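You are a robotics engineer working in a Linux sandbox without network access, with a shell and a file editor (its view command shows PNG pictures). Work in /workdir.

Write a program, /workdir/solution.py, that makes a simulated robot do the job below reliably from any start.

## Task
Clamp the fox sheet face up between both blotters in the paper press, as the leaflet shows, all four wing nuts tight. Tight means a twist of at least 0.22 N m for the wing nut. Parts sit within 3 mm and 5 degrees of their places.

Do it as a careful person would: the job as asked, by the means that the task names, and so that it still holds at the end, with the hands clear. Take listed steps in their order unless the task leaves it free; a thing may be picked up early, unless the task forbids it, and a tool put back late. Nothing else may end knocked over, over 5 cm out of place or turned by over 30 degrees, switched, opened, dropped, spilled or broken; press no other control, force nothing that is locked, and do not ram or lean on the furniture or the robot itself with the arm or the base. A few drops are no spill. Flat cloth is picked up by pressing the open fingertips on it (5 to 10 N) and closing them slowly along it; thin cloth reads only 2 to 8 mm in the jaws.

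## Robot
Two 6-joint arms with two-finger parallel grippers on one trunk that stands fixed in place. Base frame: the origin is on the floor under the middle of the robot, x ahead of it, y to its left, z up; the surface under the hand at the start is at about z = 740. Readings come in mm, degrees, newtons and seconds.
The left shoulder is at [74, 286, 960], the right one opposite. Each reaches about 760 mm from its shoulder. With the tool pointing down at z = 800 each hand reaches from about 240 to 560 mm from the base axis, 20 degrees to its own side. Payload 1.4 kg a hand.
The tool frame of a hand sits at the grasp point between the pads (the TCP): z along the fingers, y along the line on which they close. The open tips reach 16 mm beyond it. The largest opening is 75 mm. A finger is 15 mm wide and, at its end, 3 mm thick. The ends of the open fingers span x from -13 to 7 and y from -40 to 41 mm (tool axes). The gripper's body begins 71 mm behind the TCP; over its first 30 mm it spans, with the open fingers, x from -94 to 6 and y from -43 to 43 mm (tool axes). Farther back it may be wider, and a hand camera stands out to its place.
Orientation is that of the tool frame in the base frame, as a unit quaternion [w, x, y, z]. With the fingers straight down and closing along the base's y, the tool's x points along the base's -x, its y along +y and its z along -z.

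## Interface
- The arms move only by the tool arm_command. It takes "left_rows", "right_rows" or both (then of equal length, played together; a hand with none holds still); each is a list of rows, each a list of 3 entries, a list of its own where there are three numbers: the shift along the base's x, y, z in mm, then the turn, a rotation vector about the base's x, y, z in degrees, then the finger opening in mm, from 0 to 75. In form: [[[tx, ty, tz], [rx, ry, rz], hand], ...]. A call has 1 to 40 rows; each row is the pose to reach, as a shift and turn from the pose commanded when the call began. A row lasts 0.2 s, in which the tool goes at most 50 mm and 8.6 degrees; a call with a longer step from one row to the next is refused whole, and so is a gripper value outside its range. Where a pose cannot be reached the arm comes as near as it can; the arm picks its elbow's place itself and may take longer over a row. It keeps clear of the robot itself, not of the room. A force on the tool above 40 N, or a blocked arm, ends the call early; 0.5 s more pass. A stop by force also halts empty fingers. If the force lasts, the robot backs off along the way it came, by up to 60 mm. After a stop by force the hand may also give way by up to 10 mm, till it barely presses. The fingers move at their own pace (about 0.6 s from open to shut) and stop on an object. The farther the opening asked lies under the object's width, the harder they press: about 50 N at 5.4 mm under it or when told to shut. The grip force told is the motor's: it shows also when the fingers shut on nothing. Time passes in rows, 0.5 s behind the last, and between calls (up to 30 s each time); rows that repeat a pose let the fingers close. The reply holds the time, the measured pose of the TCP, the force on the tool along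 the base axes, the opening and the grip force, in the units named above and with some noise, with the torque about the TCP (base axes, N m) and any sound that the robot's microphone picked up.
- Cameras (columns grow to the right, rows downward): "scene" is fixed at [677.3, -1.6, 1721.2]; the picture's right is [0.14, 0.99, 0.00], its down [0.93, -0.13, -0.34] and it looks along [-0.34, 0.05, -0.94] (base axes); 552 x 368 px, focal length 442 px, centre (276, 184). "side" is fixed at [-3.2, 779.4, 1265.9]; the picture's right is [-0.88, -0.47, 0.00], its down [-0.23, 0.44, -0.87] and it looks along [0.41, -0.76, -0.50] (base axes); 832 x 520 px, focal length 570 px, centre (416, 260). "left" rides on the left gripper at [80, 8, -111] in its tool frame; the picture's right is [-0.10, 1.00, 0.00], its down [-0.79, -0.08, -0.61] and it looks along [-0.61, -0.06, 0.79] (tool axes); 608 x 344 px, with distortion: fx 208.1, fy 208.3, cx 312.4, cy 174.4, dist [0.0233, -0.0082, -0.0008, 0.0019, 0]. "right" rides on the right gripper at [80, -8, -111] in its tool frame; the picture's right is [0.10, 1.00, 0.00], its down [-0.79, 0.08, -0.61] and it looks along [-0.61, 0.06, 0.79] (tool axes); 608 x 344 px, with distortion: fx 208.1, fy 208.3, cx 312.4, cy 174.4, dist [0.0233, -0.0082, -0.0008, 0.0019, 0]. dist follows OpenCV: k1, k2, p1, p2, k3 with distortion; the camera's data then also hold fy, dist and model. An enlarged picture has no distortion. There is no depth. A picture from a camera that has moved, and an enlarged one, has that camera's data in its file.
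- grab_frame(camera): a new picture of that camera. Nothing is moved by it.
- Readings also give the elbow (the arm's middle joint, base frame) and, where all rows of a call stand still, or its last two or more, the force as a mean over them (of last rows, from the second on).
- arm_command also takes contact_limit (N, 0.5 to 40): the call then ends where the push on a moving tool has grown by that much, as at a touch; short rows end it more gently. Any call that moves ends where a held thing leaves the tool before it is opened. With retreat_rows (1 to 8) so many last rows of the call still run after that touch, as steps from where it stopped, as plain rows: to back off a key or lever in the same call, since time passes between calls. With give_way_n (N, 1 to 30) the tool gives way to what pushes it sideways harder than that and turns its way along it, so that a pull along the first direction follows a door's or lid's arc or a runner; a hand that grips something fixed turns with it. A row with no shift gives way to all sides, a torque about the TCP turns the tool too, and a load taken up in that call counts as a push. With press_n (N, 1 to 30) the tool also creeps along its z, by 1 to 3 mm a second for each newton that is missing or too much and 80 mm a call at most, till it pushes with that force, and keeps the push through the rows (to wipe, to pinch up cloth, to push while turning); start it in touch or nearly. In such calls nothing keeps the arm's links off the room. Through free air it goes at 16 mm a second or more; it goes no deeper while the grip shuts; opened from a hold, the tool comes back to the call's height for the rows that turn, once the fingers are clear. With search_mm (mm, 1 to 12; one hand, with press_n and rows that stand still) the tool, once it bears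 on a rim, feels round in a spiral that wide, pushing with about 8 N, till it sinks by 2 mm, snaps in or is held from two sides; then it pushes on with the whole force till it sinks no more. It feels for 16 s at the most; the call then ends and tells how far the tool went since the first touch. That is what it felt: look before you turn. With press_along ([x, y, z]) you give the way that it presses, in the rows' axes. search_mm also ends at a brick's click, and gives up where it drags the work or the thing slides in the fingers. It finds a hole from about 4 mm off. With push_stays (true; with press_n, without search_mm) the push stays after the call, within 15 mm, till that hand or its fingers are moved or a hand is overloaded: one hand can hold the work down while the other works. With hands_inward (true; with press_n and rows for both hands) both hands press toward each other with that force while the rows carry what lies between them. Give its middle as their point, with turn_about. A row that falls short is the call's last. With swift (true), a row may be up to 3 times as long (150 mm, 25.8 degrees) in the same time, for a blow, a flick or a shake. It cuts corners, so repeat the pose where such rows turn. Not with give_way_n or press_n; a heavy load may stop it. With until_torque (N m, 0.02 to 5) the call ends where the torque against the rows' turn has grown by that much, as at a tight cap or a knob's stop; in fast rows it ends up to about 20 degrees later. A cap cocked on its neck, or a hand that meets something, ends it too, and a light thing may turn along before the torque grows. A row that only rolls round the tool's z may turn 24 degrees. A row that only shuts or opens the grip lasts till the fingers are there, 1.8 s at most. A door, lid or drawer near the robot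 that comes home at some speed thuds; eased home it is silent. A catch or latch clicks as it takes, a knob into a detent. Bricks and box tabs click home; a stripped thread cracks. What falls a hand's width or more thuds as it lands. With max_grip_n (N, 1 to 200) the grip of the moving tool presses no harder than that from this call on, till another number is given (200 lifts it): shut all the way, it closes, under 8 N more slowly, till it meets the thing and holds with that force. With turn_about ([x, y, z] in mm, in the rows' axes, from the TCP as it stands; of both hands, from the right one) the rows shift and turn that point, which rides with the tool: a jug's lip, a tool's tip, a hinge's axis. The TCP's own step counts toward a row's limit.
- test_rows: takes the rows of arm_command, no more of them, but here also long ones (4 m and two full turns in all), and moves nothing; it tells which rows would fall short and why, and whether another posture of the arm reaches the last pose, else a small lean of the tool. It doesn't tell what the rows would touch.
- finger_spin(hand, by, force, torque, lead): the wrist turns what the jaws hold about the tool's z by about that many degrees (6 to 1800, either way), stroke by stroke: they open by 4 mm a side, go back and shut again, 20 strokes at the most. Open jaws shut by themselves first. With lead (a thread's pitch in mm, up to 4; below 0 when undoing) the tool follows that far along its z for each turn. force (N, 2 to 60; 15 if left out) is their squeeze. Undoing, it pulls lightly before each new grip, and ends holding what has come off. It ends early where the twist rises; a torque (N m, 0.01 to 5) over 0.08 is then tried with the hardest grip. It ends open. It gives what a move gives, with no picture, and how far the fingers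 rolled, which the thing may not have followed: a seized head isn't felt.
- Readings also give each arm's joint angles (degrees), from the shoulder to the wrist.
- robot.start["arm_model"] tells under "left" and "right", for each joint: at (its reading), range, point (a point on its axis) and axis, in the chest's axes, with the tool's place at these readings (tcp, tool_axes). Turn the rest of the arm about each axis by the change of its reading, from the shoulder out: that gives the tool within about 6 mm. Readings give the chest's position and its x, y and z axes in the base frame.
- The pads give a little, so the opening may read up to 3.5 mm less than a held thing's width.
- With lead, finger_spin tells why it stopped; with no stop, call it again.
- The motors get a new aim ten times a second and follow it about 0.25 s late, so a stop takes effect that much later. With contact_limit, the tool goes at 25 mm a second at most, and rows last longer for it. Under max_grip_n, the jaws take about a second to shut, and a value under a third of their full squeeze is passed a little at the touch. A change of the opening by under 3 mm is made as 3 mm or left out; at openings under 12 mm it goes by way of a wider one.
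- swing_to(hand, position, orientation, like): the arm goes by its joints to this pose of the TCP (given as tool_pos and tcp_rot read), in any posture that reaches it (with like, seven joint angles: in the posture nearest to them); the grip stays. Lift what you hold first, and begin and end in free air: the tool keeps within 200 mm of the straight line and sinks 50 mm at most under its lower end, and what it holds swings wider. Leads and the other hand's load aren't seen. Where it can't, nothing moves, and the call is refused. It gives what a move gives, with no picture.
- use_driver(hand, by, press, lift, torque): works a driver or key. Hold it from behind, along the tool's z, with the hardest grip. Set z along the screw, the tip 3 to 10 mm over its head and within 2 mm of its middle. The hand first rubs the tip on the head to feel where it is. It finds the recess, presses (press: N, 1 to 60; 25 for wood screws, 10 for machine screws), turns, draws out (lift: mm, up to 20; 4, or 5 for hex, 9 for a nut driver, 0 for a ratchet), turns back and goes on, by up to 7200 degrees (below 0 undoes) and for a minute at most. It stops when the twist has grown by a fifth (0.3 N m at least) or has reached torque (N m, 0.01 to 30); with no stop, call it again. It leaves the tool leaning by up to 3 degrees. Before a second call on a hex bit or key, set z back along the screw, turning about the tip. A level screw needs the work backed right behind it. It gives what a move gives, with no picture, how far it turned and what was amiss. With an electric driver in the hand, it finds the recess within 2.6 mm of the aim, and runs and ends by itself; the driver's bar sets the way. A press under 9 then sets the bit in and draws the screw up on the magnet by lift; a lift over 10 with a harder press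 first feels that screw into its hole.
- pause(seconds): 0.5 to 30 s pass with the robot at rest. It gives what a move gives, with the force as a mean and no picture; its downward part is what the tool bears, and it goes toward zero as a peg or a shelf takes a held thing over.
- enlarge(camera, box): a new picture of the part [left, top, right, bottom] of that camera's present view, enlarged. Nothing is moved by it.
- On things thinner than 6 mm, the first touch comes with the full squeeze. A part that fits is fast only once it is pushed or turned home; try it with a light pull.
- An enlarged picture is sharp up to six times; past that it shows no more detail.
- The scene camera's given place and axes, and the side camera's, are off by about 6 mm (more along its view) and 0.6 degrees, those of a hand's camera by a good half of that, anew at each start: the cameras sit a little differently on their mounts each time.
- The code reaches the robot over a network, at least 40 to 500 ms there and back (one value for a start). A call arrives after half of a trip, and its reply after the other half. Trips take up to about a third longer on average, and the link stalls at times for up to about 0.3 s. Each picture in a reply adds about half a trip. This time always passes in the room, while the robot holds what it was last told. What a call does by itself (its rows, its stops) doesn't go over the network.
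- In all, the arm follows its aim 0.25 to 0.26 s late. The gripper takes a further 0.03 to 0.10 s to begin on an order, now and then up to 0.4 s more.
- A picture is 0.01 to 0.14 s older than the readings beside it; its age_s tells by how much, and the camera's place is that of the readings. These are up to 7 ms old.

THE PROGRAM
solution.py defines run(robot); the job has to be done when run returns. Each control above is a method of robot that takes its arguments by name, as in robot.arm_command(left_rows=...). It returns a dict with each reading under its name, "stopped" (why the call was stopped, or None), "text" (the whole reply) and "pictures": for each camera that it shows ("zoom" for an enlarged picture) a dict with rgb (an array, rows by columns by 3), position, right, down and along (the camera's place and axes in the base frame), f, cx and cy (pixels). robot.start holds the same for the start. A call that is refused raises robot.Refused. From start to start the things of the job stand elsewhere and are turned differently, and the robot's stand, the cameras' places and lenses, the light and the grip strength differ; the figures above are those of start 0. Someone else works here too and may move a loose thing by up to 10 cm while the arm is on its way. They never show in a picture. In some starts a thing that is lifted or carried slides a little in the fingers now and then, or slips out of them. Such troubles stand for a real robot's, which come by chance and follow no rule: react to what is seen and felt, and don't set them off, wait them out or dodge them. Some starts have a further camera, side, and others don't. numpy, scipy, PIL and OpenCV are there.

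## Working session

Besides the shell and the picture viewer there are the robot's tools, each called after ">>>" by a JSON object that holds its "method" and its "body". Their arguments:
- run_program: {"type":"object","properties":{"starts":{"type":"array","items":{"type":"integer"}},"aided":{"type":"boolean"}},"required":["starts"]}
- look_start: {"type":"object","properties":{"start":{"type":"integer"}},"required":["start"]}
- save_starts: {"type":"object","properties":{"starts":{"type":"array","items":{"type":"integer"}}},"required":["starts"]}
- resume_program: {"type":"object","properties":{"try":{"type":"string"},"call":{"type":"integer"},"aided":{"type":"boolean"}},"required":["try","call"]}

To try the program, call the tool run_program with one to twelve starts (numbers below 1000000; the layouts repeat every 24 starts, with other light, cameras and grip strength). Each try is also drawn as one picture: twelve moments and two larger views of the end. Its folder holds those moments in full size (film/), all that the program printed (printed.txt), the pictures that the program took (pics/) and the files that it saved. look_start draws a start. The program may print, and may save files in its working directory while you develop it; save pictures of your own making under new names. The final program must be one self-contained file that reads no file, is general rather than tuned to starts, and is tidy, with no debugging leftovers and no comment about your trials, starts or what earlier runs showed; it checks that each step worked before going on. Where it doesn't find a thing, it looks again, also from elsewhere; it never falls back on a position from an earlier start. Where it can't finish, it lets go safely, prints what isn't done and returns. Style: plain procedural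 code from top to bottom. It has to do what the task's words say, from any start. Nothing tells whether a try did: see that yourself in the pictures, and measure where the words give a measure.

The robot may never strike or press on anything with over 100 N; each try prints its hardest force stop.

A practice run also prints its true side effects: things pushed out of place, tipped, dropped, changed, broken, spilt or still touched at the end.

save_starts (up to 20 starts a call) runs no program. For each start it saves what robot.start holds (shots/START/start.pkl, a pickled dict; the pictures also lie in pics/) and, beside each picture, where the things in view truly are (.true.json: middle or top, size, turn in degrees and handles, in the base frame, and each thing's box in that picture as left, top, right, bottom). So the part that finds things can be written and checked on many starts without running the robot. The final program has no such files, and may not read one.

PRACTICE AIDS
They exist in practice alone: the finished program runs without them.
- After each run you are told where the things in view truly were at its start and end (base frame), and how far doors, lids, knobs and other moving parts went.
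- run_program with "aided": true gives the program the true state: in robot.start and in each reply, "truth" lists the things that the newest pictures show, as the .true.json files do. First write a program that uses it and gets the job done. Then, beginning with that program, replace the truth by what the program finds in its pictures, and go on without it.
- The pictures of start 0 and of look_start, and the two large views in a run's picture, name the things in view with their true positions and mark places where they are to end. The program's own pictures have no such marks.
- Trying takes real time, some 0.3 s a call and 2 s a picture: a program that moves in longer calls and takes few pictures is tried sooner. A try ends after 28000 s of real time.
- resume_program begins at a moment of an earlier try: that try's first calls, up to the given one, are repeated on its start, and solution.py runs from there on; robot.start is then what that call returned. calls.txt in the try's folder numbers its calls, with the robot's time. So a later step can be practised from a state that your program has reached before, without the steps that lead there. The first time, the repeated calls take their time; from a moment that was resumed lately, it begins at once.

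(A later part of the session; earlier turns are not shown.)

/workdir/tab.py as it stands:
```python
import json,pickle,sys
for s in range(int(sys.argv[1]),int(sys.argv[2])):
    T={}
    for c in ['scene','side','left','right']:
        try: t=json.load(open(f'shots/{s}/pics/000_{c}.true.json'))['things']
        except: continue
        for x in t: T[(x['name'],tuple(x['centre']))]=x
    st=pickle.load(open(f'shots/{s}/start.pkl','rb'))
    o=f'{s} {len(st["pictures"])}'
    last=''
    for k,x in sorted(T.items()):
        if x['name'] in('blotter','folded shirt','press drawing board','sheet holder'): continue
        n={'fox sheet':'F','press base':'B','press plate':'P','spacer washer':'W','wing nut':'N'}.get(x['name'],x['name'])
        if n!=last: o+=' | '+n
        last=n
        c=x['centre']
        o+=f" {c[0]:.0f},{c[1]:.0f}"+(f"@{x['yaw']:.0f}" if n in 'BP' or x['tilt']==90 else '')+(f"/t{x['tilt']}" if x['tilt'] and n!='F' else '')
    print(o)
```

```bash
cd /workdir; cat src/l_moving.py src/m_steps.py
```

```text
# ---------------------------------------------------------------- moving things to where the arms can work

# The larger this is, in square mm, the later the towed press swings in behind its stud.
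SWING_LAG = 36000


def see_press(guesses, reach):
    """Measures with the fixed camera where the closed press stands, which is near one of the guessed bases."""
    plates = [base @ inv(job.base) @ job.plate.T for base in guesses]
    view = scene_view([apply(T, corners(PRESS)) for T in plates], reach + 15)
    T, found = best_fit(view, PLATE, nudged(best_overlaps(view, PLATE, plates, reach)[0]), 5, [30, 30, 0.02, 0.02, 0.02, 5], 0.8)
    show("press", view, between(plates[0], T), found)  # DEV
    if found < 0.45:
        raise Trouble("the press is not where it was")
    press_is_at(levelled(levelled(T, job.plate.T[2, 3]) @ inv(job.plate.T) @ job.base, BASE_Z))


def leading_seat(shift):
    return max(job.seats, key=lambda seat: stud_tip(seat) @ shift)


def towed(shift):
    """Where the base ends when its leading stud is drawn along by the shift: it swings in behind that stud."""
    seat, base = leading_seat(shift), job.base
    for _ in range(5):
        tip = stud_tip(seat, base)
        swing_in = np.degrees(np.cross(tip - base[:3, 3], shift / 5)[2] / SWING_LAG)
        base = shifted(turned(base, tip, Z, swing_in), shift / 5)
    return base


def off_path(target, points):
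    """How far the points lie from the ground that the press may sweep on its way to the target."""
    way = between(job.base, target)
    return np.min([box_distance(twisted(job.base, share * way * [1, 1, 1, 1, 1, turn]), (*PRESS, 200), points)
                   for share in np.linspace(0, 1, 10) for turn in (0.3, 1.5)], axis=0)


def within_one_reach(base, spare):
    seats = sorted(job.seats, key=lambda seat: -stud_tip(seat, base)[0])
    return any(all(spin_room(arm, seat, base) > spare for seat in seats) for arm in job.arms)


def working_place():
    """The nearest place for the press where one hand can turn all four nuts."""
    if within_one_reach(job.base, 6):
        return job.base
    rack = apply(job.rack, along_sides(corners((50, 70)), 6)[0])
    shifts = sorted(itertools.product(range(-200, 41, 10), range(-105, 361, 15), [0]), key=lambda d: np.hypot(1.2 * d[0], d[1]))
    bases = [towed(np.array(shift, float)) for shift in shifts]
    for inset, spare in ((72, 15), (58, 12), (45, 9)):
        for base in bases:
            if (over_board(base[:3, 3], -inset) and within_one_reach(base, spare)
                    and off_path(base, rack).min() > min(10, off_path(job.base, rack).min() - 3)):
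                return base
    raise Trouble("there is no place where a hand reaches all four studs")


def haul(arm, way, weight=0.0):
    """Slides the gripped press along the twist, bearing this weight, and lets go; tells how far the hand came.

    The pull that this takes is learnt from how far the soft arm falls short.
    """
    start, length, share = tool_pose(arm), np.linalg.norm(way[:2]) + 0.01, 0.0
    pull = 2 * unit(way[:3])
    for _ in range(int(length / 25) + 8):
        goal = twisted(start, way * min(share + 30 / length, 1))
        arm.burden = -pull - weight * Z
        checked(glide(arm, goal, speed=6))
        share = between(start, tool_pose(arm))[:2] @ way[:2] / length ** 2
        log("haul", share * length, pull[:2], between(goal, tool_pose(arm)), arm.force)  # DEV
        if (1 - share) * length < 3:
            break
        pull = pull + 0.09 * between(tool_pose(arm), goal)[:3] * [1, 1, 0]
        pull = pull * min(1, 16 / np.linalg.norm(pull))
    arm.burden = 0 * Z
    checked(send(arm, joint_rows(arm, [arm.q], 8)))
    come = between(start, tool_pose(arm)) * [1, 1, 0, 0, 0, 1]
    let_go(arm, NUT_OPENING, "laid")
    checked(rise(arm, 45))
    park(arm)
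    return come


def take_stud(arm, seat, yaw):
    if seat.nut:
        foot, gap, wings = come_to_nut(arm, seat)
        return take_hub(arm, foot + gap * Z, wings_at(arm, foot, wings)[0])

    def round_stud(tip):
        return tips_round(tip - 4 * Z, pointing_down(yaw, SPIN_LEAN), tip[2] - 0.75 * bare_length(seat))

    tip = stud_tip(seat)
    travel(arm, shifted(round_stud(tip), 22 * Z), 36)
    tip = find_stud(hand_view(arm, [tip, tip - 20 * Z], 26), seat, tip, 18)
    checked(glide(arm, shifted(round_stud(tip), 14 * Z), round_stud(tip), speed=8))
    return shut_round(arm, round_stud(tip), 8)


def tow_press(target):
    """Draws the press along by a stud, so that nothing rubs on the sheets, which are not clamped yet."""
    seat = leading_seat(between(job.base, target)[:3])
    shift, options = stud_tip(seat, target) - stud_tip(seat), []
    for arm, turn in itertools.product(job.arms, range(-80, 81, 20)):
        yaw = heading(stud_tip(seat) - arm.root) + turn
        T = on_stud(seat, yaw, SPIN_LEAN)
        room = min(room_for(arm, T, NUT_OPENING, names_at(seat)), joints_for(arm, shifted(T, shift + 40 * Z))[1], 12)
        options.append((room - abs(turn) / 100, arm, yaw))
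    room, arm, yaw = max(options, key=lambda o: o[0])
    if room < 0:
        raise Trouble("no hand can draw the press to where it is wanted")
    log("TOW", arm.name, seat.index, shift, between(job.base, target), room)  # DEV
    job.home = job.base if job.home is None else job.home
    take_stud(arm, seat, yaw)
    guess = towed(haul(arm, np.r_[shift, 0, 0, 0])[:3])
    see_press([turned(guess, stud_tip(seat, guess), Z, a) for a in (0, 4, -4, 8, -8, 12, -12, 16, -16)], 16)
    rel("blotter", "press plate")  # DEV


def plan_slide(target):
    """The arm and the grip on the handle with which the press can be slid to the target."""
    options, skip = [], ["handle", "plate", "stud", "base"] + [name_of(part) for part in press_parts()]
    for arm, (grip, lean) in itertools.product(job.arms, handle_grips()):
        ends = [job.plate.T @ grip, target @ inv(job.base) @ job.plate.T @ grip]
        room = room_along(arm, ends + [shifted(T, 45 * Z) for T in ends])
        if (room > 1 and posture_ok(arm, ends[0], HANDLE_OPENING, 1, skip[:2])
                and posture_ok(arm, ends[1], HANDLE_OPENING, 5, skip)):
            options.append((min(room, 24) - abs(lean) / 4, arm, grip))
    if not options:
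        raise Trouble("no hand can slide the press to where it is wanted")
    return max(options, key=lambda o: o[0])[1:]


def slide_press(target):
    """Slides the clamped press by its handle, with a part of its weight taken off the board."""
    arm, grip = plan_slide(target)
    log("SLIDE", arm.name, grip[:3, 2], between(job.base, target))  # DEV
    plate = job.plate.T
    take_handle(arm, grip)
    come = haul(arm, between(job.base, target), 4)
    job.plate.T = plate
    see_press(swivelled(twisted(job.base, come), (0, 4, -4)), 20)
    rel("blotter", "press plate")  # DEV


def setting_down(kind, hold, R, spot):
    """The tool pose, turned as R, in which the held part or the fingers just touch the spot."""
    T = pose(R, spot - R @ apply(hold, kind.middle))
    lowest = np.vstack([apply(T @ hold, np.vstack(kind.body)), apply(T, TIP_CORNERS)])[:, 2].min()
    return shifted(T, (spot[2] - lowest) * Z)


def righting_lean(hold):
    """The lean in which the hand holds the part most nearly upright, and the tilt that is left."""
    tilt, lean = min((tilt_of(pose(pointing_down(0, lean), 0 * Z) @ hold), lean) for lean in range(-28, 45, 3))
    return lean, tilt


def free_spots(part, near, target):
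    """Places on the board with room for the fingers and off the press's way, nearest to the point first."""
    grid = itertools.product(np.arange(30 - BOARD[0], 120, 20), np.arange(30 - BOARD[1], BOARD[1] - 29, 20), [0])
    spots = apply(job.board, list(grid))
    room = clearances(np.c_[spots + 8 * Z, np.zeros(len(spots))][:, None], ["table", "board", name_of(part)]).min(0)
    spots = spots[(room > 42) & (off_path(target, spots) > 52)]
    return spots[np.argsort(np.linalg.norm(spots - near, axis=1))]


def ways_to_take(part, righting, original=None):
    """Arm, turn, lean and the lean for setting down, for all grips on a part; the best first."""
    options = []
    for arm, lean in itertools.product(job.arms, range(-25, 45, 6)):
        for turn in [best_grip(arm, part, lean)[1]] if lies_flat(part) else (0, 180):
            T = grip_pose(part, turn, lean)
            later, tilt = righting_lean(inv(T) @ part.T) if righting else (lean, 0)
            room = room_for(arm, T, grip_size(part)[1], [name_of(original or part)]) if tilt < 35 else 0
            if room > 0:
                options.append((min(room, 8) - tilt / 2 - (abs(lean - 8) + abs(later - 8)) / 12, arm, turn, lean, later))
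    return [option[1:] for option in sorted(options, key=lambda o: -o[0])]


def plan_setting_down(arm, part, hold, lean, takers, target):
    """The tool pose that sets the part on a free spot: upright for one of the takers, else ready for righting."""
    near = np.mean([hand.root * [1, 1, 0] + [330, 0, BOARD_Z] for hand in [arm] + takers[:1]], axis=0)
    for spot in free_spots(part, near, target)[:40]:
        for turn in (0, 30, -30, 60, -60, 90, -90):
            T = setting_down(part.kind, hold, pointing_down(heading(spot - arm.root) + turn, lean), spot)
            if room_for(arm, T, grip_size(part)[1], [name_of(part)]) < 3:
                continue
            laid = SimpleNamespace(kind=part.kind, T=T @ hold)
            if tilt_of(laid.T) > 40:
                if ways_to_take(laid, True, part):
                    return T
                continue
            laid.T = levelled(laid.T, spot[2] - underside(part.kind))
            if not takers or any(best_grip(taker, laid, SPIN_LEAN, part)[0] > 4 for taker in takers):
                return T
    return None


def set_down(arm, T):
    part = arm.held
    travel(arm, shifted(T, 35 * Z))
    settle(arm, shifted(T, 35 * Z), 3, 2)
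    bear_down(arm, T, 2)
    let_go(arm, min(75, arm.gap + 16))
    checked(rise(arm, 40))
    middle = apply(part.T, part.kind.middle)
    guesses, spread = resting_poses(part.kind, *middle[:2])
    part.T = guesses[0]
    look_at(arm, part, spread, 14, guesses)


def move_small(parts, takers, target):
    """Brings one of the washers or nuts to a free spot off the press's way, if it can be upright and to a taker."""
    for righting, wanted in ((True, takers), (True, []), (False, [])):
        for part in parts:
            if lies_flat(part) and wanted is not takers:
                continue
            for arm, turn, lean, later in ways_to_take(part, righting)[:12]:
                hold = inv(grip_pose(part, turn, lean)) @ part.T
                T = plan_setting_down(arm, part, hold, later, wanted, target)
                if T is not None:
                    log("MOVE", arm.name, part.T[:3, 3], tilt_of(part.T), turn, lean, later, T[:3, 3])  # DEV
                    pick_small(arm, part, turn, lean)
                    return set_down(arm, T)
    raise Trouble("no hand can move a loose part to a better place")


# ---------------------------------------------------------------- the steps of the job

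def loose(parts):
    return [part for part in parts if part.state == "loose"]


def in_the_way(target):
    """The loose parts that the press would meet on its way to the target."""
    if np.linalg.norm(between(job.base, target)) < 1:
        return []
    return [part for part in loose(job.washers + job.nuts) if off_path(target, part.T[:3, 3]) < 16 + part.kind.half[0]]


def plan_washer(target):
    """The best way to bring a flat washer straight to a bare stud, or None; those in the press's way go first."""
    options, first = [], [name_of(part) for part in in_the_way(target)]
    for arm, lean in itertools.product(job.arms, (SPIN_LEAN, 0, 22)):
        takes = [best_grip(arm, part, lean) + (part,) for part in loose(job.washers) if lies_flat(part)]
        puts = [best_approach(arm, seat, lean) + (seat,) for seat in job.seats if not seat.washer]
        for (take_room, turn, part), (put_room, yaw, seat) in itertools.product(takes, puts):
            if take_room > 0 and put_room > 3:
                rating = min(take_room, put_room, 8) - abs(lean - SPIN_LEAN) / 6 + 20 * (name_of(part) in first)
                options.append((rating, arm, part, turn, lean, seat, yaw))
    return max(options, key=lambda o: o[0])[1:] if options else None


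def bring_press(target):
    for part in in_the_way(target):
        move_small([part], [], target)
    tow_press(target)


def put_washers():
    for _ in range(14):
        bare = [seat for seat in job.seats if not seat.washer]
        if not bare:
            rel("blotter", "press plate", "spacer washer"); snapshot("washers")  # DEV
            return
        if not loose(job.washers):
            raise Trouble("a washer was not found")
        target = working_place()
        option = plan_washer(target)
        takers = [arm for arm in job.arms if any(best_approach(arm, seat, SPIN_LEAN)[0] > 3 for seat in bare)]
        if option:
            arm, part, turn, lean, seat, yaw = option
            log("WASHER", arm.name, part.T[:3, 3], turn, lean, seat.index, yaw)  # DEV
            pick_small(arm, part, turn, lean)
            fit_washer(arm, seat, yaw)
        elif target is job.base or takers and (in_the_way(target) or not all(map(lies_flat, loose(job.washers)))):
            first = [name_of(part) for part in in_the_way(target)]
            move_small(sorted(loose(job.washers), key=lambda w: (name_of(w) not in first, lies_flat(w))), takers, target)
        else:
            bring_press(target)
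    raise Trouble("the washers are not all on")


def plan_nut():
    """The best way to bring a standing nut straight to a stud that has none, or None."""
    options = []
    for seat in job.seats:
        for arm in [] if seat.nut else spinners(seat):
            for part in filter(lies_flat, loose(job.nuts)):
                room, turn = best_grip(arm, part, SPIN_LEAN)
                if room > 0:
                    options.append((min(room, 6) + min(spin_room(arm, seat), 10) / 2 - part.T[1, 3] / 1000, arm, part, turn, seat))
    return max(options, key=lambda o: o[0])[1:] if options else None


def put_nuts():
    for _ in range(20):
        target = working_place()
        started = [seat for seat in job.seats if seat.nut and not seat.down]
        bare = [seat for seat in job.seats if not seat.nut]
        if target is not job.base:
            bring_press(target)
        elif started:
            arms = spinners(started[0])
            run_down(min(arms, key=lambda arm: np.linalg.norm(tool_pose(arm)[:3, 3] - stud_tip(started[0]))), started[0])
            snapshot("down%d" % sum(seat.down for seat in job.seats))  # DEV
        elif not bare:
            return
        elif not loose(job.nuts):
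            raise Trouble("a nut was not found")
        elif plan_nut():
            arm, part, turn, seat = plan_nut()
            log("NUT", arm.name, part.T[:3, 3], turn, seat.index)  # DEV
            pick_small(arm, part, turn, SPIN_LEAN)
            start_nut(arm, seat)
        else:
            move_small(sorted(loose(job.nuts), key=lambda nut: -nut.T[1, 3]), spinners(bare[0]), job.base)
    raise Trouble("the nuts are not all on")


def tighten_nuts():
    """Goes round crosswise until none of the nuts gives any more at the full twist."""
    firm = 0
    for seat in job.seats * 9:
        arms = spinners(seat)
        if not arms:
            bring_press(working_place())
            continue
        tight, went = tighten(max(arms, key=lambda arm: arm.side), seat)
        firm = 0 if not tight else firm + 1 if went < 12 else 1
        rel("press plate", "wing nut", "press base")  # DEV
        if firm == 4:
            snapshot("tight"); probe(job.arms[0], job.seats[1])  # DEV
            return
    raise Trouble("the nuts are not all tight")


def return_press():
    for shift, turn in ((5, 3), (8, 5), (20, 10)):
        way = between(job.base, job.base if job.home is None else job.home)
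        if np.linalg.norm(way[:2]) < shift and abs(way[5]) < turn:
            return
        slide_press(job.home)
    raise Trouble("the press is not back at its place")


def calibrate_arms():
    for arm in job.arms:
        if not arm.calibrated:
            calibrate(arm)
    snapshot("cal")  # DEV


# ---------------------------------------------------------------- recovery

def put_away(arm):
    """Sets a held washer or nut down on a free spot."""
    part = arm.held
    checked(rise(arm, 35))
    T = plan_setting_down(arm, part, arm.hold, righting_lean(arm.hold)[0], [], job.base)
    if T is None:
        raise Trouble("there is no free spot for the part in the hand")
    set_down(arm, T)


def on_a_stud(part, T):
    """Whether the part is a nut that is so low over a stud that its thread may have taken."""
    return part.kind is NUT and any(np.linalg.norm(T[:3, 3] - stud_tip(seat) + 8 * Z) < 14 for seat in job.seats)


def make_safe(arm):
    """Relaxes the arm, sets down what it holds, except a sheet, and takes the hand clear."""
    part = arm.held
    arm.burden = arm.burden * Z * (not job.closed)
    note(job.robot.pause(seconds=1))
    regain(arm)
    send(arm, joint_rows(arm, [against_friction(arm, arm.q, arm.q)], 8))
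    if any(part is sheet for sheet in job.sheets):
        checked(rise(arm, 30))
        return
    if part is job.plate and arm.gap > 12 and not job.closed:
        put_plate_back(arm)
    elif part and part is not job.plate and arm.gap > 8 and not on_a_stud(part, tool_pose(arm) @ arm.hold):
        put_away(arm)
    release(arm)


def release(arm):
    """Opens the hand where it is and takes it up where it is near anything."""
    arm.burden = 0 * Z
    let_go(arm, max(arm.opening, arm.gap + 20))
    if job.closed:
        job.plate.T, job.plate.state = plate_place(), "laid"
    if clearance(arm_balls(arm, arm.q, arm.opening)) < 25:
        rise(arm, 40)


def lower_load(arm):
    """Lowers what the hand holds until it is just over whatever is beneath."""
    for _ in range(4):
        glide(arm, shifted(tool_pose(arm), -max(0, clearance(tool_balls(tool_pose(arm), arm.opening, arm.load))) * Z), speed=8)


def withdraw(arm):
    """Lets go safely of anything that the hand still holds and folds the arm away."""
    for action in (make_safe, lower_load, release):
        try:
            if arm.held or arm.opening < 10:
                action(arm)
        except (Trouble, job.robot.Refused) as trouble:
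            print("While letting go: %s." % trouble)
    try:
        park(arm)
    except (Trouble, job.robot.Refused) as trouble:
        print("The %s arm is not folded away: %s." % (arm.name, trouble))


def attempt(step):
    """Runs a step; after trouble it makes the hands safe, looks round anew and goes on with the step."""
    for tries_left in range(7, -1, -1):
        try:
            if job.troubled:
                for arm in job.arms:
                    make_safe(arm)
                survey()
                job.troubled = False
            return step()
        except (Trouble, job.robot.Refused) as trouble:
            log("TROUBLE", step.__name__, repr(trouble)); snapshot("trouble%d" % job.calls)  # DEV
            job.troubled = True
            if not tries_left:
                raise Trouble(str(trouble))


def start_job(robot):
    job.robot = robot
    job.robot = Spy(robot)  # DEV
    job.arms = [make_arm("left"), make_arm("right")]
    note(robot.start)
    job.scene_pose = camera_pose(robot.start["pictures"]["scene"])
    job.sheets, job.plate = [new_part(kind, None, "racked") for kind, _, _ in SLOTS], new_part(PLATE, None)
    job.washers, job.nuts, job.seats = [], [], new_seats()
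    job.base = job.home = None
    job.stacked, job.surveyed, job.closed, job.troubled = 0, False, False, False


STEPS = [(survey, "finding the parts"), (calibrate_arms, "calibrating the arms"), (stack_sheets, "laying the sheets"),
         (lay_plate, "laying the plate"), (put_washers, "putting on the washers"), (put_nuts, "putting on the nuts"),
         (tighten_nuts, "tightening the nuts"), (return_press, "sliding the press back to its place")]


def do_steps(steps):
    for i, (step, _) in enumerate(steps):
        try:
            attempt(step)
        except Trouble as trouble:
            print("Not done: %s (%s)." % (", ".join(name for _, name in steps[i:]), trouble))
            return False
    return True


def run(robot):
    start_job(robot)
    if do_steps(STEPS):
        print("The press is loaded and its four nuts are tight.")
    for arm in job.arms:
        withdraw(arm)
```

```bash
cd /workdir; cat src/dev.py off.py t9.py lg2.sh; python3 tab.py 0 24
```

```text
# development aids
import pickle, time, os
np.set_printoptions(precision=2, suppress=True, linewidth=200)
_n = [0]
def log(*a):
    with open('log.txt', 'a') as f:
        print('[%.0f #%d]' % (getattr(job, 'now', 0), getattr(job, 'calls', 0)), *[('%.2f' % x if isinstance(x, (float, np.floating)) else x) for x in a], file=f)
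def overlay(view):
    im = np.ascontiguousarray(view.image[:, :, ::-1].astype('u1'))
    v, uv, w, g = getattr(job, 'last_fit', (None,) * 4)
    if v is view:
        for p, gg, ww in zip(uv, g, w):
            if abs(p).max() < 5000: cv2.circle(im, (int(p[0]), int(p[1])), 1, (0, 255, 0) if gg > .3 else (0, 0, 255) if ww > .3 else (255, 0, 0), -1)
    return im
def show(name, view, *a, **extra):
    _n[0] += 1
    os.makedirs('dbg', exist_ok=True)
    f = 'dbg/%03d_%s' % (_n[0], name)
    cv2.imwrite(f + '.jpg', overlay(view), [1, 88])
    pickle.dump(dict(rgb=view.image.astype('u1'), T=view.T, f=view.f, centre=view.centre, screens=view.screens, tools=[tool_pose(x) for x in job.arms], gaps=[x.gap for x in job.arms], **extra), open(f + '.pkl', 'wb'))
    log(f[4:], *a)
def load_view(f):
    d = pickle.load(open(f, 'rb'))
    return SimpleNamespace(image=d['rgb'].astype('f4'), **d)
class Spy:
    def __init__(s, r): s.r = r; s.start = r.start; s.Refused = r.Refused; job.calls = 0; job.truth = r.start.get('truth')
    def __getattr__(s, k):
        def call(**kw):
            job.calls += 1
            r = getattr(s.r, k)(**kw)
            job.now = r.get('time_s', getattr(job, 'now', 0))
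            if r.get('truth'): job.truth = r['truth']
            odd = [l for l in r['text'].split('\n') if not l.startswith(('time_s', 'left_', 'right_', 'chest', 'left joints', 'right joints', 'taken')) and 'times; it has' not in l]
            if odd: log('   >>', k, ' | '.join(odd)[:400])
            return r
        return call
KINDS = dict(NUT=NUT, WASHER=WASHER, PLATE=PLATE, BLOTTER=BLOTTER, FOX=FOX)
class _P(pickle.Pickler):
    def persistent_id(s, o):
        for k, v in KINDS.items():
            if o is v: return k
class _U(pickle.Unpickler):
    def persistent_load(s, k): return KINDS[k]
def snapshot(name):
    d = {k: v for k, v in vars(job).items() if k not in ('robot', 'last_fit')}
    with open('state_%s.pkl' % name, 'wb') as f: _P(f).dump((d, job.robot.start))
    log('snapshot', name)
def load_state(f):
    d, start = _U(open(f, 'rb')).load()
    vars(job).update(d)
    for a in job.arms: a.burden = getattr(a, 'burden', 0 * Z)
    for k, v in dict(home=None, stacked=3, surveyed=True, troubled=False, closed=job.plate.state=='laid').items():
        if not hasattr(job, k): setattr(job, k, v)
    if not hasattr(job, 'seats'): job.seats = new_seats()
    return start
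def restore(robot, f):
    start = load_state(f); calls = job.calls
    now = robot.start
    job.robot = Spy(robot); job.robot.start = start; job.calls = calls
    if 'left_tool_pos' in now: note(now)
def truth(name):
    return [t for t in job.truth if t['name'] == name]
def shot(name, cam, P, pad):
    if cam == 'side': v = enlarged('side', camera_pose(job.robot.start['pictures']['side']), P, pad)
    elif cam == 'scene': v = scene_view(P, pad)
    else: v = hand_view(cam, P, pad)
    show(name, v); return v
def record(arm, part, options):
    with open('moves.pkl', 'ab') as f: pickle.dump((arm.name, np.array([inverse(arm, T)[0] for T in part]), arm.q, arm.held and arm.held.kind.half[0], arm.force, arm.torque, arm.gap, list(options)), f)
def rel(*names):
    if not job.truth: return
    job.robot.grab_frame(camera='scene')
    if not truth('press base'): return log('TRUE no base')
    b=truth('press base')[0]
    log('TRUE',b['centre'][:2],b['yaw'],[(t['name'][-5:],np.subtract(t['centre'],b['centre']).tolist(),wrap(t['yaw']-b['yaw'],180),t['tilt']) for name in names for t in truth(name) if t['tilt'] not in (88,92) and t is not b])

def resume(robot, name):
    import glob
    best = None
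    for f in sorted(glob.glob('/workdir/runs/*/state_%s.pkl' % name))[::-1][:60]:
        d, _ = _U(open(f, 'rb')).load()
        miss = abs(d['now'] - robot.start['time_s'])
        if best is None or miss < best[0]: best = (miss, f)
        if miss < 1.2: break
    restore(robot, best[1]); log('RESUMED', best[1][14:], best[0])

def tr(name,near):
    job.robot.grab_frame(camera='scene')
    c=[t for t in job.truth if t['name']==name]
    if not c: log('TRUE none',name);return
    t=min(c,key=lambda t:np.linalg.norm(np.subtract(t['centre'],near)))
    log('TRUE',t['name'],t['centre'],t.get('yaw'),t.get('tilt'))
    return t

def probe(arm, seat):
    foot, gap, wings = come_to_nut(arm, seat)
    take_hub(arm, foot, wings_at(arm, foot, wings)[0])
    q0 = arm.q.copy(); c0 = inverse(arm, arm.command)[0]; out = []
    for k in range(1, 30):
        T = turned(forward(arm, c0), forward(arm, q0)[:3, 3], Z, -1.2 * k)
        send(arm, [T, T, T])
        out.append((round(float(q0[5] - arm.q[5]), 1), round(float(arm.torque[2]), 2)))
        if arm.torque[2] > 0.6: break
    log('PROBE', seat.index, out)
    send(arm, [forward(arm, arm.q)]); fingers(arm, NUT_OPENING)
    log('PROBE went', wings - see_nut(arm, seat, foot, gap, wings + np.arange(0, 180, 15))[2])
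    rise(arm, 35)
# offline job state from the saved truth
from lib import *
import json,glob,lib
class FR:
    Refused=Exception
def things(s):
    d={}
    for f in glob.glob(f'shots/{s}/pics/*.true.json'):
        t=json.load(open(f));th=t if isinstance(t,list) else t.get('things',t)
        for x in th: d[(x['name'],tuple(x['centre']))]=x
    return list(d.values())
def setup(s):
    job.truth=None;job.surveyed=True;job.home=None
    r=FR();r.start=pickle.load(open(f'shots/{s}/start.pkl','rb'));job.robot=r
    job.arms=[make_arm('left'),make_arm('right')];note(r.start)
    for a in job.arms: a.q=np.array([85*a.side,-5,5,-20,0,0.]);a.command=forward(a,a.q)
    job.scene_pose=camera_pose(r.start['pictures']['scene'])
    th=things(s);g=lambda n:[x for x in th if x['name']==n]
    h=dict(centre=np.add(g('fox sheet')[0]['centre'],[0,-49,0]),yaw=-90);job.board=flat(h['centre'][0]-45,h['centre'][1]+260,748,0)
    b=g('press base')[0];job.base=flat(*b['centre'][:2],BASE_Z,b['yaw']+90)
    job.base=job.base@flat(0,0,0,0 if b['size'][0]<b['size'][1] else 90)
    p=g('press plate')[0];job.plate=new_part(PLATE,flat(*p['centre'][:2],748,p['yaw']+(90 if p['size'][0]<p['size'][1] else 0)))
    job.rack=flat(*h['centre'][:2],748,h['yaw']+90)
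    job.sheets=[new_part(k,slot_pose(job.rack,i),'racked') for i,(k,_,_) in enumerate(SLOTS)]
    job.washers=[]
    for w in g('spacer washer'):
        c=np.array(w['centre']);T=flat(*c)
        if w.get('tilt',0)>10:
            l=apply(inv(job.board),c);ax=int(np.argmax(np.abs(l[:2])-BOARD));dn=job.board[:3,ax]*np.sign(l[ax])
            T=pose(rot(np.cross(Z,dn),w['tilt']),c)
        job.washers.append(new_part(WASHER,T))
    job.nuts=[]
    for n in g('wing nut'):
        c=n['centre']
        job.nuts.append(new_part(NUT,flat(c[0],c[1],748+8,n['yaw'])@pose(rot(X,-90),-10*Y) if n.get('tilt',0)>45 else flat(c[0],c[1],748,n['yaw'])))
lib.log=lambda *a:print(*[('%.1f'%x if isinstance(x,(float,np.floating)) else x) for x in a])
def after_sheets():
    for i,sh in enumerate(job.sheets): sh.T=sheet_places(i)[0];sh.state='laid'
# dry run of the planners on all layouts
from off import *
import time,sys
def sim(s):
    setup(s);after_sheets();job.seats=new_seats();job.home=job.base
    job.plate.T=plate_place();job.plate.state='laid'
    ev=[]
    lib.log=lambda *a:None;lib.snapshot=lambda *a:None
    def pick(arm,part,turn,lean):
        T=grip_pose(part,turn,lean);arm.held=part;part.state='held';carry(arm,inv(T)@part.T);ev.append(arm.name[0].upper()+('w' if part.kind is WASHER else 'n')+('' if lean==11 else str(lean)))
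    def fw(arm,seat,yaw):
        w=arm.held;w.T=flat(*stud_tip(seat)-(bare_length(seat)-4)*Z);w.state='on';seat.washer=w;arm.held=arm.load=None;ev[-1]+='>%d'%seat.index
    def sn(arm,seat):
        n=arm.held;n.T=flat(*stud_tip(seat)-9*Z);n.state='on';seat.nut=n;seat.down=True;arm.held=arm.load=None;ev[-1]+='>%d'%seat.index
    def sd(arm,T):
        p=arm.held;t=tilt_of(T@arm.hold);p.T=levelled(T@arm.hold,BOARD_Z-underside(p.kind));p.state='loose';arm.held=arm.load=None;ev[-1]+='~t%.0f'%t
    def dp(t):
        ev.append("TOW(%.0f,%.0f,%.0f)"%tuple(between(job.base,t)[[0,1,5]]));press_is_at(t)
    lib.pick_small,lib.fit_washer,lib.start_nut,lib.set_down,lib.tow_press=pick,fw,sn,sd,dp
    t0=time.time()
    try:
        put_washers();put_nuts()
        if job.base is not job.home: ev.append("back "+plan_slide(job.home)[0].name)
    except Trouble as e: ev.append('TROUBLE '+str(e))
    print(s,' '.join(ev),'%.0fs'%(time.time()-t0),flush=True)
for s in map(int,sys.argv[1:]): sim(s)
#!/bin/bash
for d in /workdir/runs/$1*; do echo "== $d"; sed -n "/${3:-.}/,\$p" $d/log.txt | grep "$2" | sed -e 's/^\[[0-9]* //' -e "s/'//g" -e 's/\.0\([],)]\)/\1/g' -e 's/  */ /g' -e 's/, /,/g' | cut -c1-${4:-170}; grep -A40 Traceback $d/printed.txt | tail -1; done
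0 4 | F 483,-111 | B 503,34@-87 | P 469,273@-3 | W 281,168 295,432 344,22 349,74 | N 326,-246 326,-184 326,-122 342,-73@87/t90
1 4 | F 533,-11 | B 508,200@-90 | P 523,455@-90 | W 334,592 375,382 394,600/t37 474,327 | N 370,0@20/t90 376,-84 376,40 387,-160@90/t90
2 4 | F 533,-11 | B 508,200@-90 | P 539,542@0 | W 332,544 341,211 355,321 375,427 | N 369,-100@14/t90 376,-146 376,-22 377,20@148/t90
3 4 | F 583,-61 | B 558,150@-90 | P 597,409@-86 | W 374,273/t40 381,188 384,523 536,539 | N 426,-196 426,-10 438,-86@70/t90 441,-143@-55/t90
4 4 | F 533,-61 | B 508,150@-90 | P 533,407@83 | W 324,164/t40 339,289 377,518 608,272 | N 376,-196 376,-134 376,-72 376,-10
5 4 | F 583,-11 | B 560,167@-91 | P 584,480@-96 | W 385,338 392,230 393,550 422,598/t46 | N 426,-146 426,-84 426,-22 426,40
6 4 | F 533,-211 | B 508,0@-90 | P 523,255@-90 | W 344,128 360,392 440,132 504,379 | N 376,-346 376,-284 376,-222 394,-150@-165/t90
7 4 | F 533,-111 | B 508,100@-90 | P 523,355@-90 | W 324,112/t44 345,413 374,312 440,502/t30 | N 364,-240@-21/t90 365,-194@-120/t90 376,-122 376,-60
8 4 | F 583,-11 | B 558,200@-90 | P 573,455@-90 | W 382,441 395,281 413,586 489,329 | N 405,55@138/t90 412,-34@92/t90 426,-146 426,-84
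9 4 | F 533,-111 | B 508,100@-90 | P 523,355@-90 | W 322,489/t33 341,387 358,223 415,476 | N 376,-246 376,-184 376,-122 376,-60
10 4 | F 583,-11 | B 558,200@-90 | P 507,597@-2/t4 | W 372,381/t33 372,491/t31 407,242 435,426 | N 425,49@-112/t90 426,-146 426,-84 426,-22
11 4 | F 483,-211 | B 458,0@-90 | P 470,355@163 | W 273,106/t38 274,48/t42 340,150 497,171 | N 320,-295@-64/t90 326,-346 326,-222 326,-160
12 4 | F 483,-11 | leaflet 740,233 | B 458,200@-90 | P 478,549@30 | W 282,570 311,481 422,333 532,332 | N 326,-84 326,-22 326,40 333,-152@136/t90
13 4 | F 483,-111 | B 458,100@-90 | P 473,355@-90 | W 275,499/t32 285,427 306,54 474,229 | N 326,-246 326,-184 337,-82@178/t90 343,-129@-36/t90
14 4 | F 533,-211 | B 508,0@-90 | P 549,335@-2 | W 329,111 371,316 392,127 446,125 | N 354,-243@154/t90 376,-346 376,-284 376,-160
15 4 | F 533,-161 | B 508,50@-90 | P 523,305@-90 | W 335,438 370,173 415,430 477,173 | N 376,-234 376,-172 376,-110 384,-306@-57/t90
16 4 | F 483,-161 | B 458,50@-90 | P 510,300@3 | W 273,221/t36 286,394 311,273 320,448/t41 | N 326,-296 326,-234 326,-172 326,-110
17 4 | F 533,-111 | B 508,100@-90 | P 523,355@-90 | W 332,363 370,222 463,485 529,234 | N 367,-174@-5/t90 376,-246 376,-60 389,-133@-134/t90
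18 4 | F 533,-61 | B 508,150@-90 | P 523,405@-90 | W 324,220/t40 342,367 393,529 503,537 | N 376,-196 376,-134 376,-72 378,5@72/t90
19 4 | F 483,-161 | B 458,50@-90 | P 519,295@2 | W 275,193/t43 303,426 341,184 386,428 | N 312,-315@-179/t90 326,-234 326,-172 326,-110
20 4 | F 483,-161 | B 466,19@-89 | P 481,369@-177 | W 274,245/t38 326,214 447,212 493,209 | N 309,-216@-65/t90 326,-172 326,-110 327,-280@-84/t90
21 4 | F 583,-161 | B 558,50@-90 | P 540,258@92 | W 396,437 397,74 469,449/t39 530,449/t44 | N 425,-189@91/t90 426,-296 426,-234 426,-110
22 4 | F 483,-61 | B 433,144@179 | P 498,431@-170 | W 274,388/t40 300,223 325,481 351,336 | N 326,-180@-162/t90 326,-134 326,-72 334,-38@-6/t90
23 4 | F 583,-61 | B 532,166@75 | P 573,405@-90 | W 392,496 405,366 417,419 461,531 | N 426,-134 426,-72 426,-10 442,-212@35/t90
```

```bash
cd /workdir; ls runs | tail -30; ./lg2.sh 041 'TROUBLE' . 150 | head -90; cat runs/041*/printed.txt | cut -c1-200 | head -40
```

```text
036_start0
037_start0
038_start0
039_start0
040_start0
040_start12
040_start18
040_start3
040_start5
040_start7
041_start0
041_start11
041_start12
041_start14
041_start18
041_start21
041_start23
041_start3
041_start5
041_start6
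042_start21
042_start5
043_start0
043_start18
043_start21
043_start5
044_start18
044_start21
044_start5
045_start11
== /workdir/runs/041_start0
#379] TROUBLE put_washers Trouble(a washer does not go on its stud)
#637] TROUBLE put_nuts Trouble(the arm was stopped: stopped in row 1 (right hand): the held thing left the tool; the commanded pose is now the measure
#816] TROUBLE put_nuts Trouble(a nut does not take the thread)
#878] TROUBLE put_nuts Trouble(a nut does not take the thread)
#937] TROUBLE put_nuts Trouble(a nut does not take the thread)
#1000] TROUBLE put_nuts Trouble(a nut does not take the thread)
== /workdir/runs/041_start11
#209] TROUBLE put_washers Trouble(a washer does not go on its stud)
#269] TROUBLE put_washers Trouble(a washer does not go on its stud)
#328] TROUBLE put_washers Trouble(a washer does not go on its stud)
#426] TROUBLE put_washers Trouble(the fingers did not get down beside the part)
#457] TROUBLE put_washers Trouble(a part is not where it was seen)
#491] TROUBLE put_washers Trouble(the fingers did not get down beside the part)
#526] TROUBLE put_washers Trouble(the fingers did not get down beside the part)
#557] TROUBLE put_washers Trouble(a part is not where it was seen)
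== /workdir/runs/041_start12
#311] TROUBLE put_washers Trouble(the fingers did not get down beside the part)
#334] TROUBLE put_washers Trouble(a part is not where it was seen)
#356] TROUBLE put_washers Trouble(a part is not where it was seen)
#378] TROUBLE put_washers Trouble(a part is not where it was seen)
#404] TROUBLE put_washers Trouble(the fingers did not get down beside the part)
#427] TROUBLE put_washers Trouble(a part is not where it was seen)
#449] TROUBLE put_washers Trouble(a part is not where it was seen)
== /workdir/runs/041_start14
#299] TROUBLE put_washers Trouble(a washer does not go on its stud)
== /workdir/runs/041_start18
#236] TROUBLE put_washers Trouble(a washer does not go on its stud)
#628] TROUBLE put_nuts Trouble(a nut does not take the thread)
#722] TROUBLE put_nuts Trouble(a stud is not where it was seen)
#800] TROUBLE put_nuts Trouble(a stud is not where it was seen)
#845] TROUBLE put_nuts Trouble(no hand can move a loose part to a better place)
#910] TROUBLE put_nuts Trouble(a stud is not where it was seen)
#996] TROUBLE put_nuts Trouble(a stud is not where it was seen)
#1074] TROUBLE put_nuts Trouble(a stud is not where it was seen)
#1159] TROUBLE put_nuts Trouble(a stud is not where it was seen)
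== /workdir/runs/041_start21
#278] TROUBLE lay_plate Trouble(the plate is not where it was seen)
#372] TROUBLE put_washers Trouble(a washer does not go on its stud)
#423] TROUBLE put_washers Trouble(a washer does not go on its stud)
== /workdir/runs/041_start23
#64] TROUBLE stack_sheets Trouble(the sheet is not in the hand as it was)
#316] TROUBLE lay_plate Trouble(the plate does not go on the studs)
#487] TROUBLE put_washers Trouble(a washer does not go on its stud)
#858] TROUBLE put_nuts Trouble(the arm was stopped: stopped in row 10 (right hand): the held thing left the tool; the commanded pose is now the measur
#878] TROUBLE put_nuts Trouble(a part is not where it was seen)
#896] TROUBLE put_nuts Trouble(a part is not where it was seen)
#914] TROUBLE put_nuts Trouble(a part is not where it was seen)
#932] TROUBLE put_nuts Trouble(a part is not where it was seen)
#950] TROUBLE put_nuts Trouble(a part is not where it was seen)
#968] TROUBLE put_nuts Trouble(a part is not where it was seen)
#986] TROUBLE put_nuts Trouble(a part is not where it was seen)
== /workdir/runs/041_start3
#353] TROUBLE put_washers Trouble(a part is not where it was seen)
#602] TROUBLE put_nuts Trouble(the fingers did not close on the part as they should)
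#667] TROUBLE put_nuts Trouble(a nut does not take the thread)
#734] TROUBLE put_nuts Trouble(a part is not where it was seen)
#780] TROUBLE put_nuts Trouble(a part is not where it was seen)
#799] TROUBLE put_nuts Trouble(a part is not where it was seen)
#846] TROUBLE put_nuts Trouble(a part is not where it was seen)
#865] TROUBLE put_nuts Trouble(a part is not where it was seen)
#888] TROUBLE put_nuts Trouble(a part is not where it was seen)
== /workdir/runs/041_start5
#261] TROUBLE put_washers Trouble(a washer does not go on its stud)
#321] TROUBLE put_washers Trouble(a washer does not go on its stud)
#394] TROUBLE put_washers Trouble(a washer does not go on its stud)
#497] TROUBLE put_washers Trouble(a washer does not go on its stud)
#811] TROUBLE put_nuts Trouble(a nut does not take the thread)
#896] TROUBLE put_nuts Trouble(a stud is not where it was seen)
#967] TROUBLE put_nuts Trouble(a stud is not where it was seen)
#1041] TROUBLE put_nuts Trouble(a stud is not where it was seen)
#1109] TROUBLE put_nuts Trouble(a stud is not where it was seen)
#1178] TROUBLE put_nuts Trouble(a stud is not where it was seen)
#1249] TROUBLE put_nuts Trouble(a stud is not where it was seen)
#1318] TROUBLE put_nuts Trouble(a stud is not where it was seen)
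== /workdir/runs/041_start6
#541] TROUBLE put_nuts Trouble(a nut does not take the thread)
#659] TROUBLE put_nuts Trouble(the fingers did not close on the part as they should)
#724] TROUBLE put_nuts Trouble(a nut does not take the thread)
The press is loaded and its four nuts are tight.
Not done: putting on the washers, putting on the nuts, tightening the nuts, sliding the press back to its place (a part is not where it was seen).
The press is loaded and its four nuts are tight.
The press is loaded and its four nuts are tight.
Not done: putting on the nuts, tightening the nuts, sliding the press back to its place (a stud is not where it was seen).
The press is loaded and its four nuts are tight.
Not done: putting on the nuts, tightening the nuts, sliding the press back to its place (a part is not where it was seen).
Not done: putting on the nuts, tightening the nuts, sliding the press back to its place (a part is not where it was seen).
Not done: putting on the nuts, tightening the nuts, sliding the press back to its place (a stud is not where it was seen).
The press is loaded and its four nuts are tight.
```

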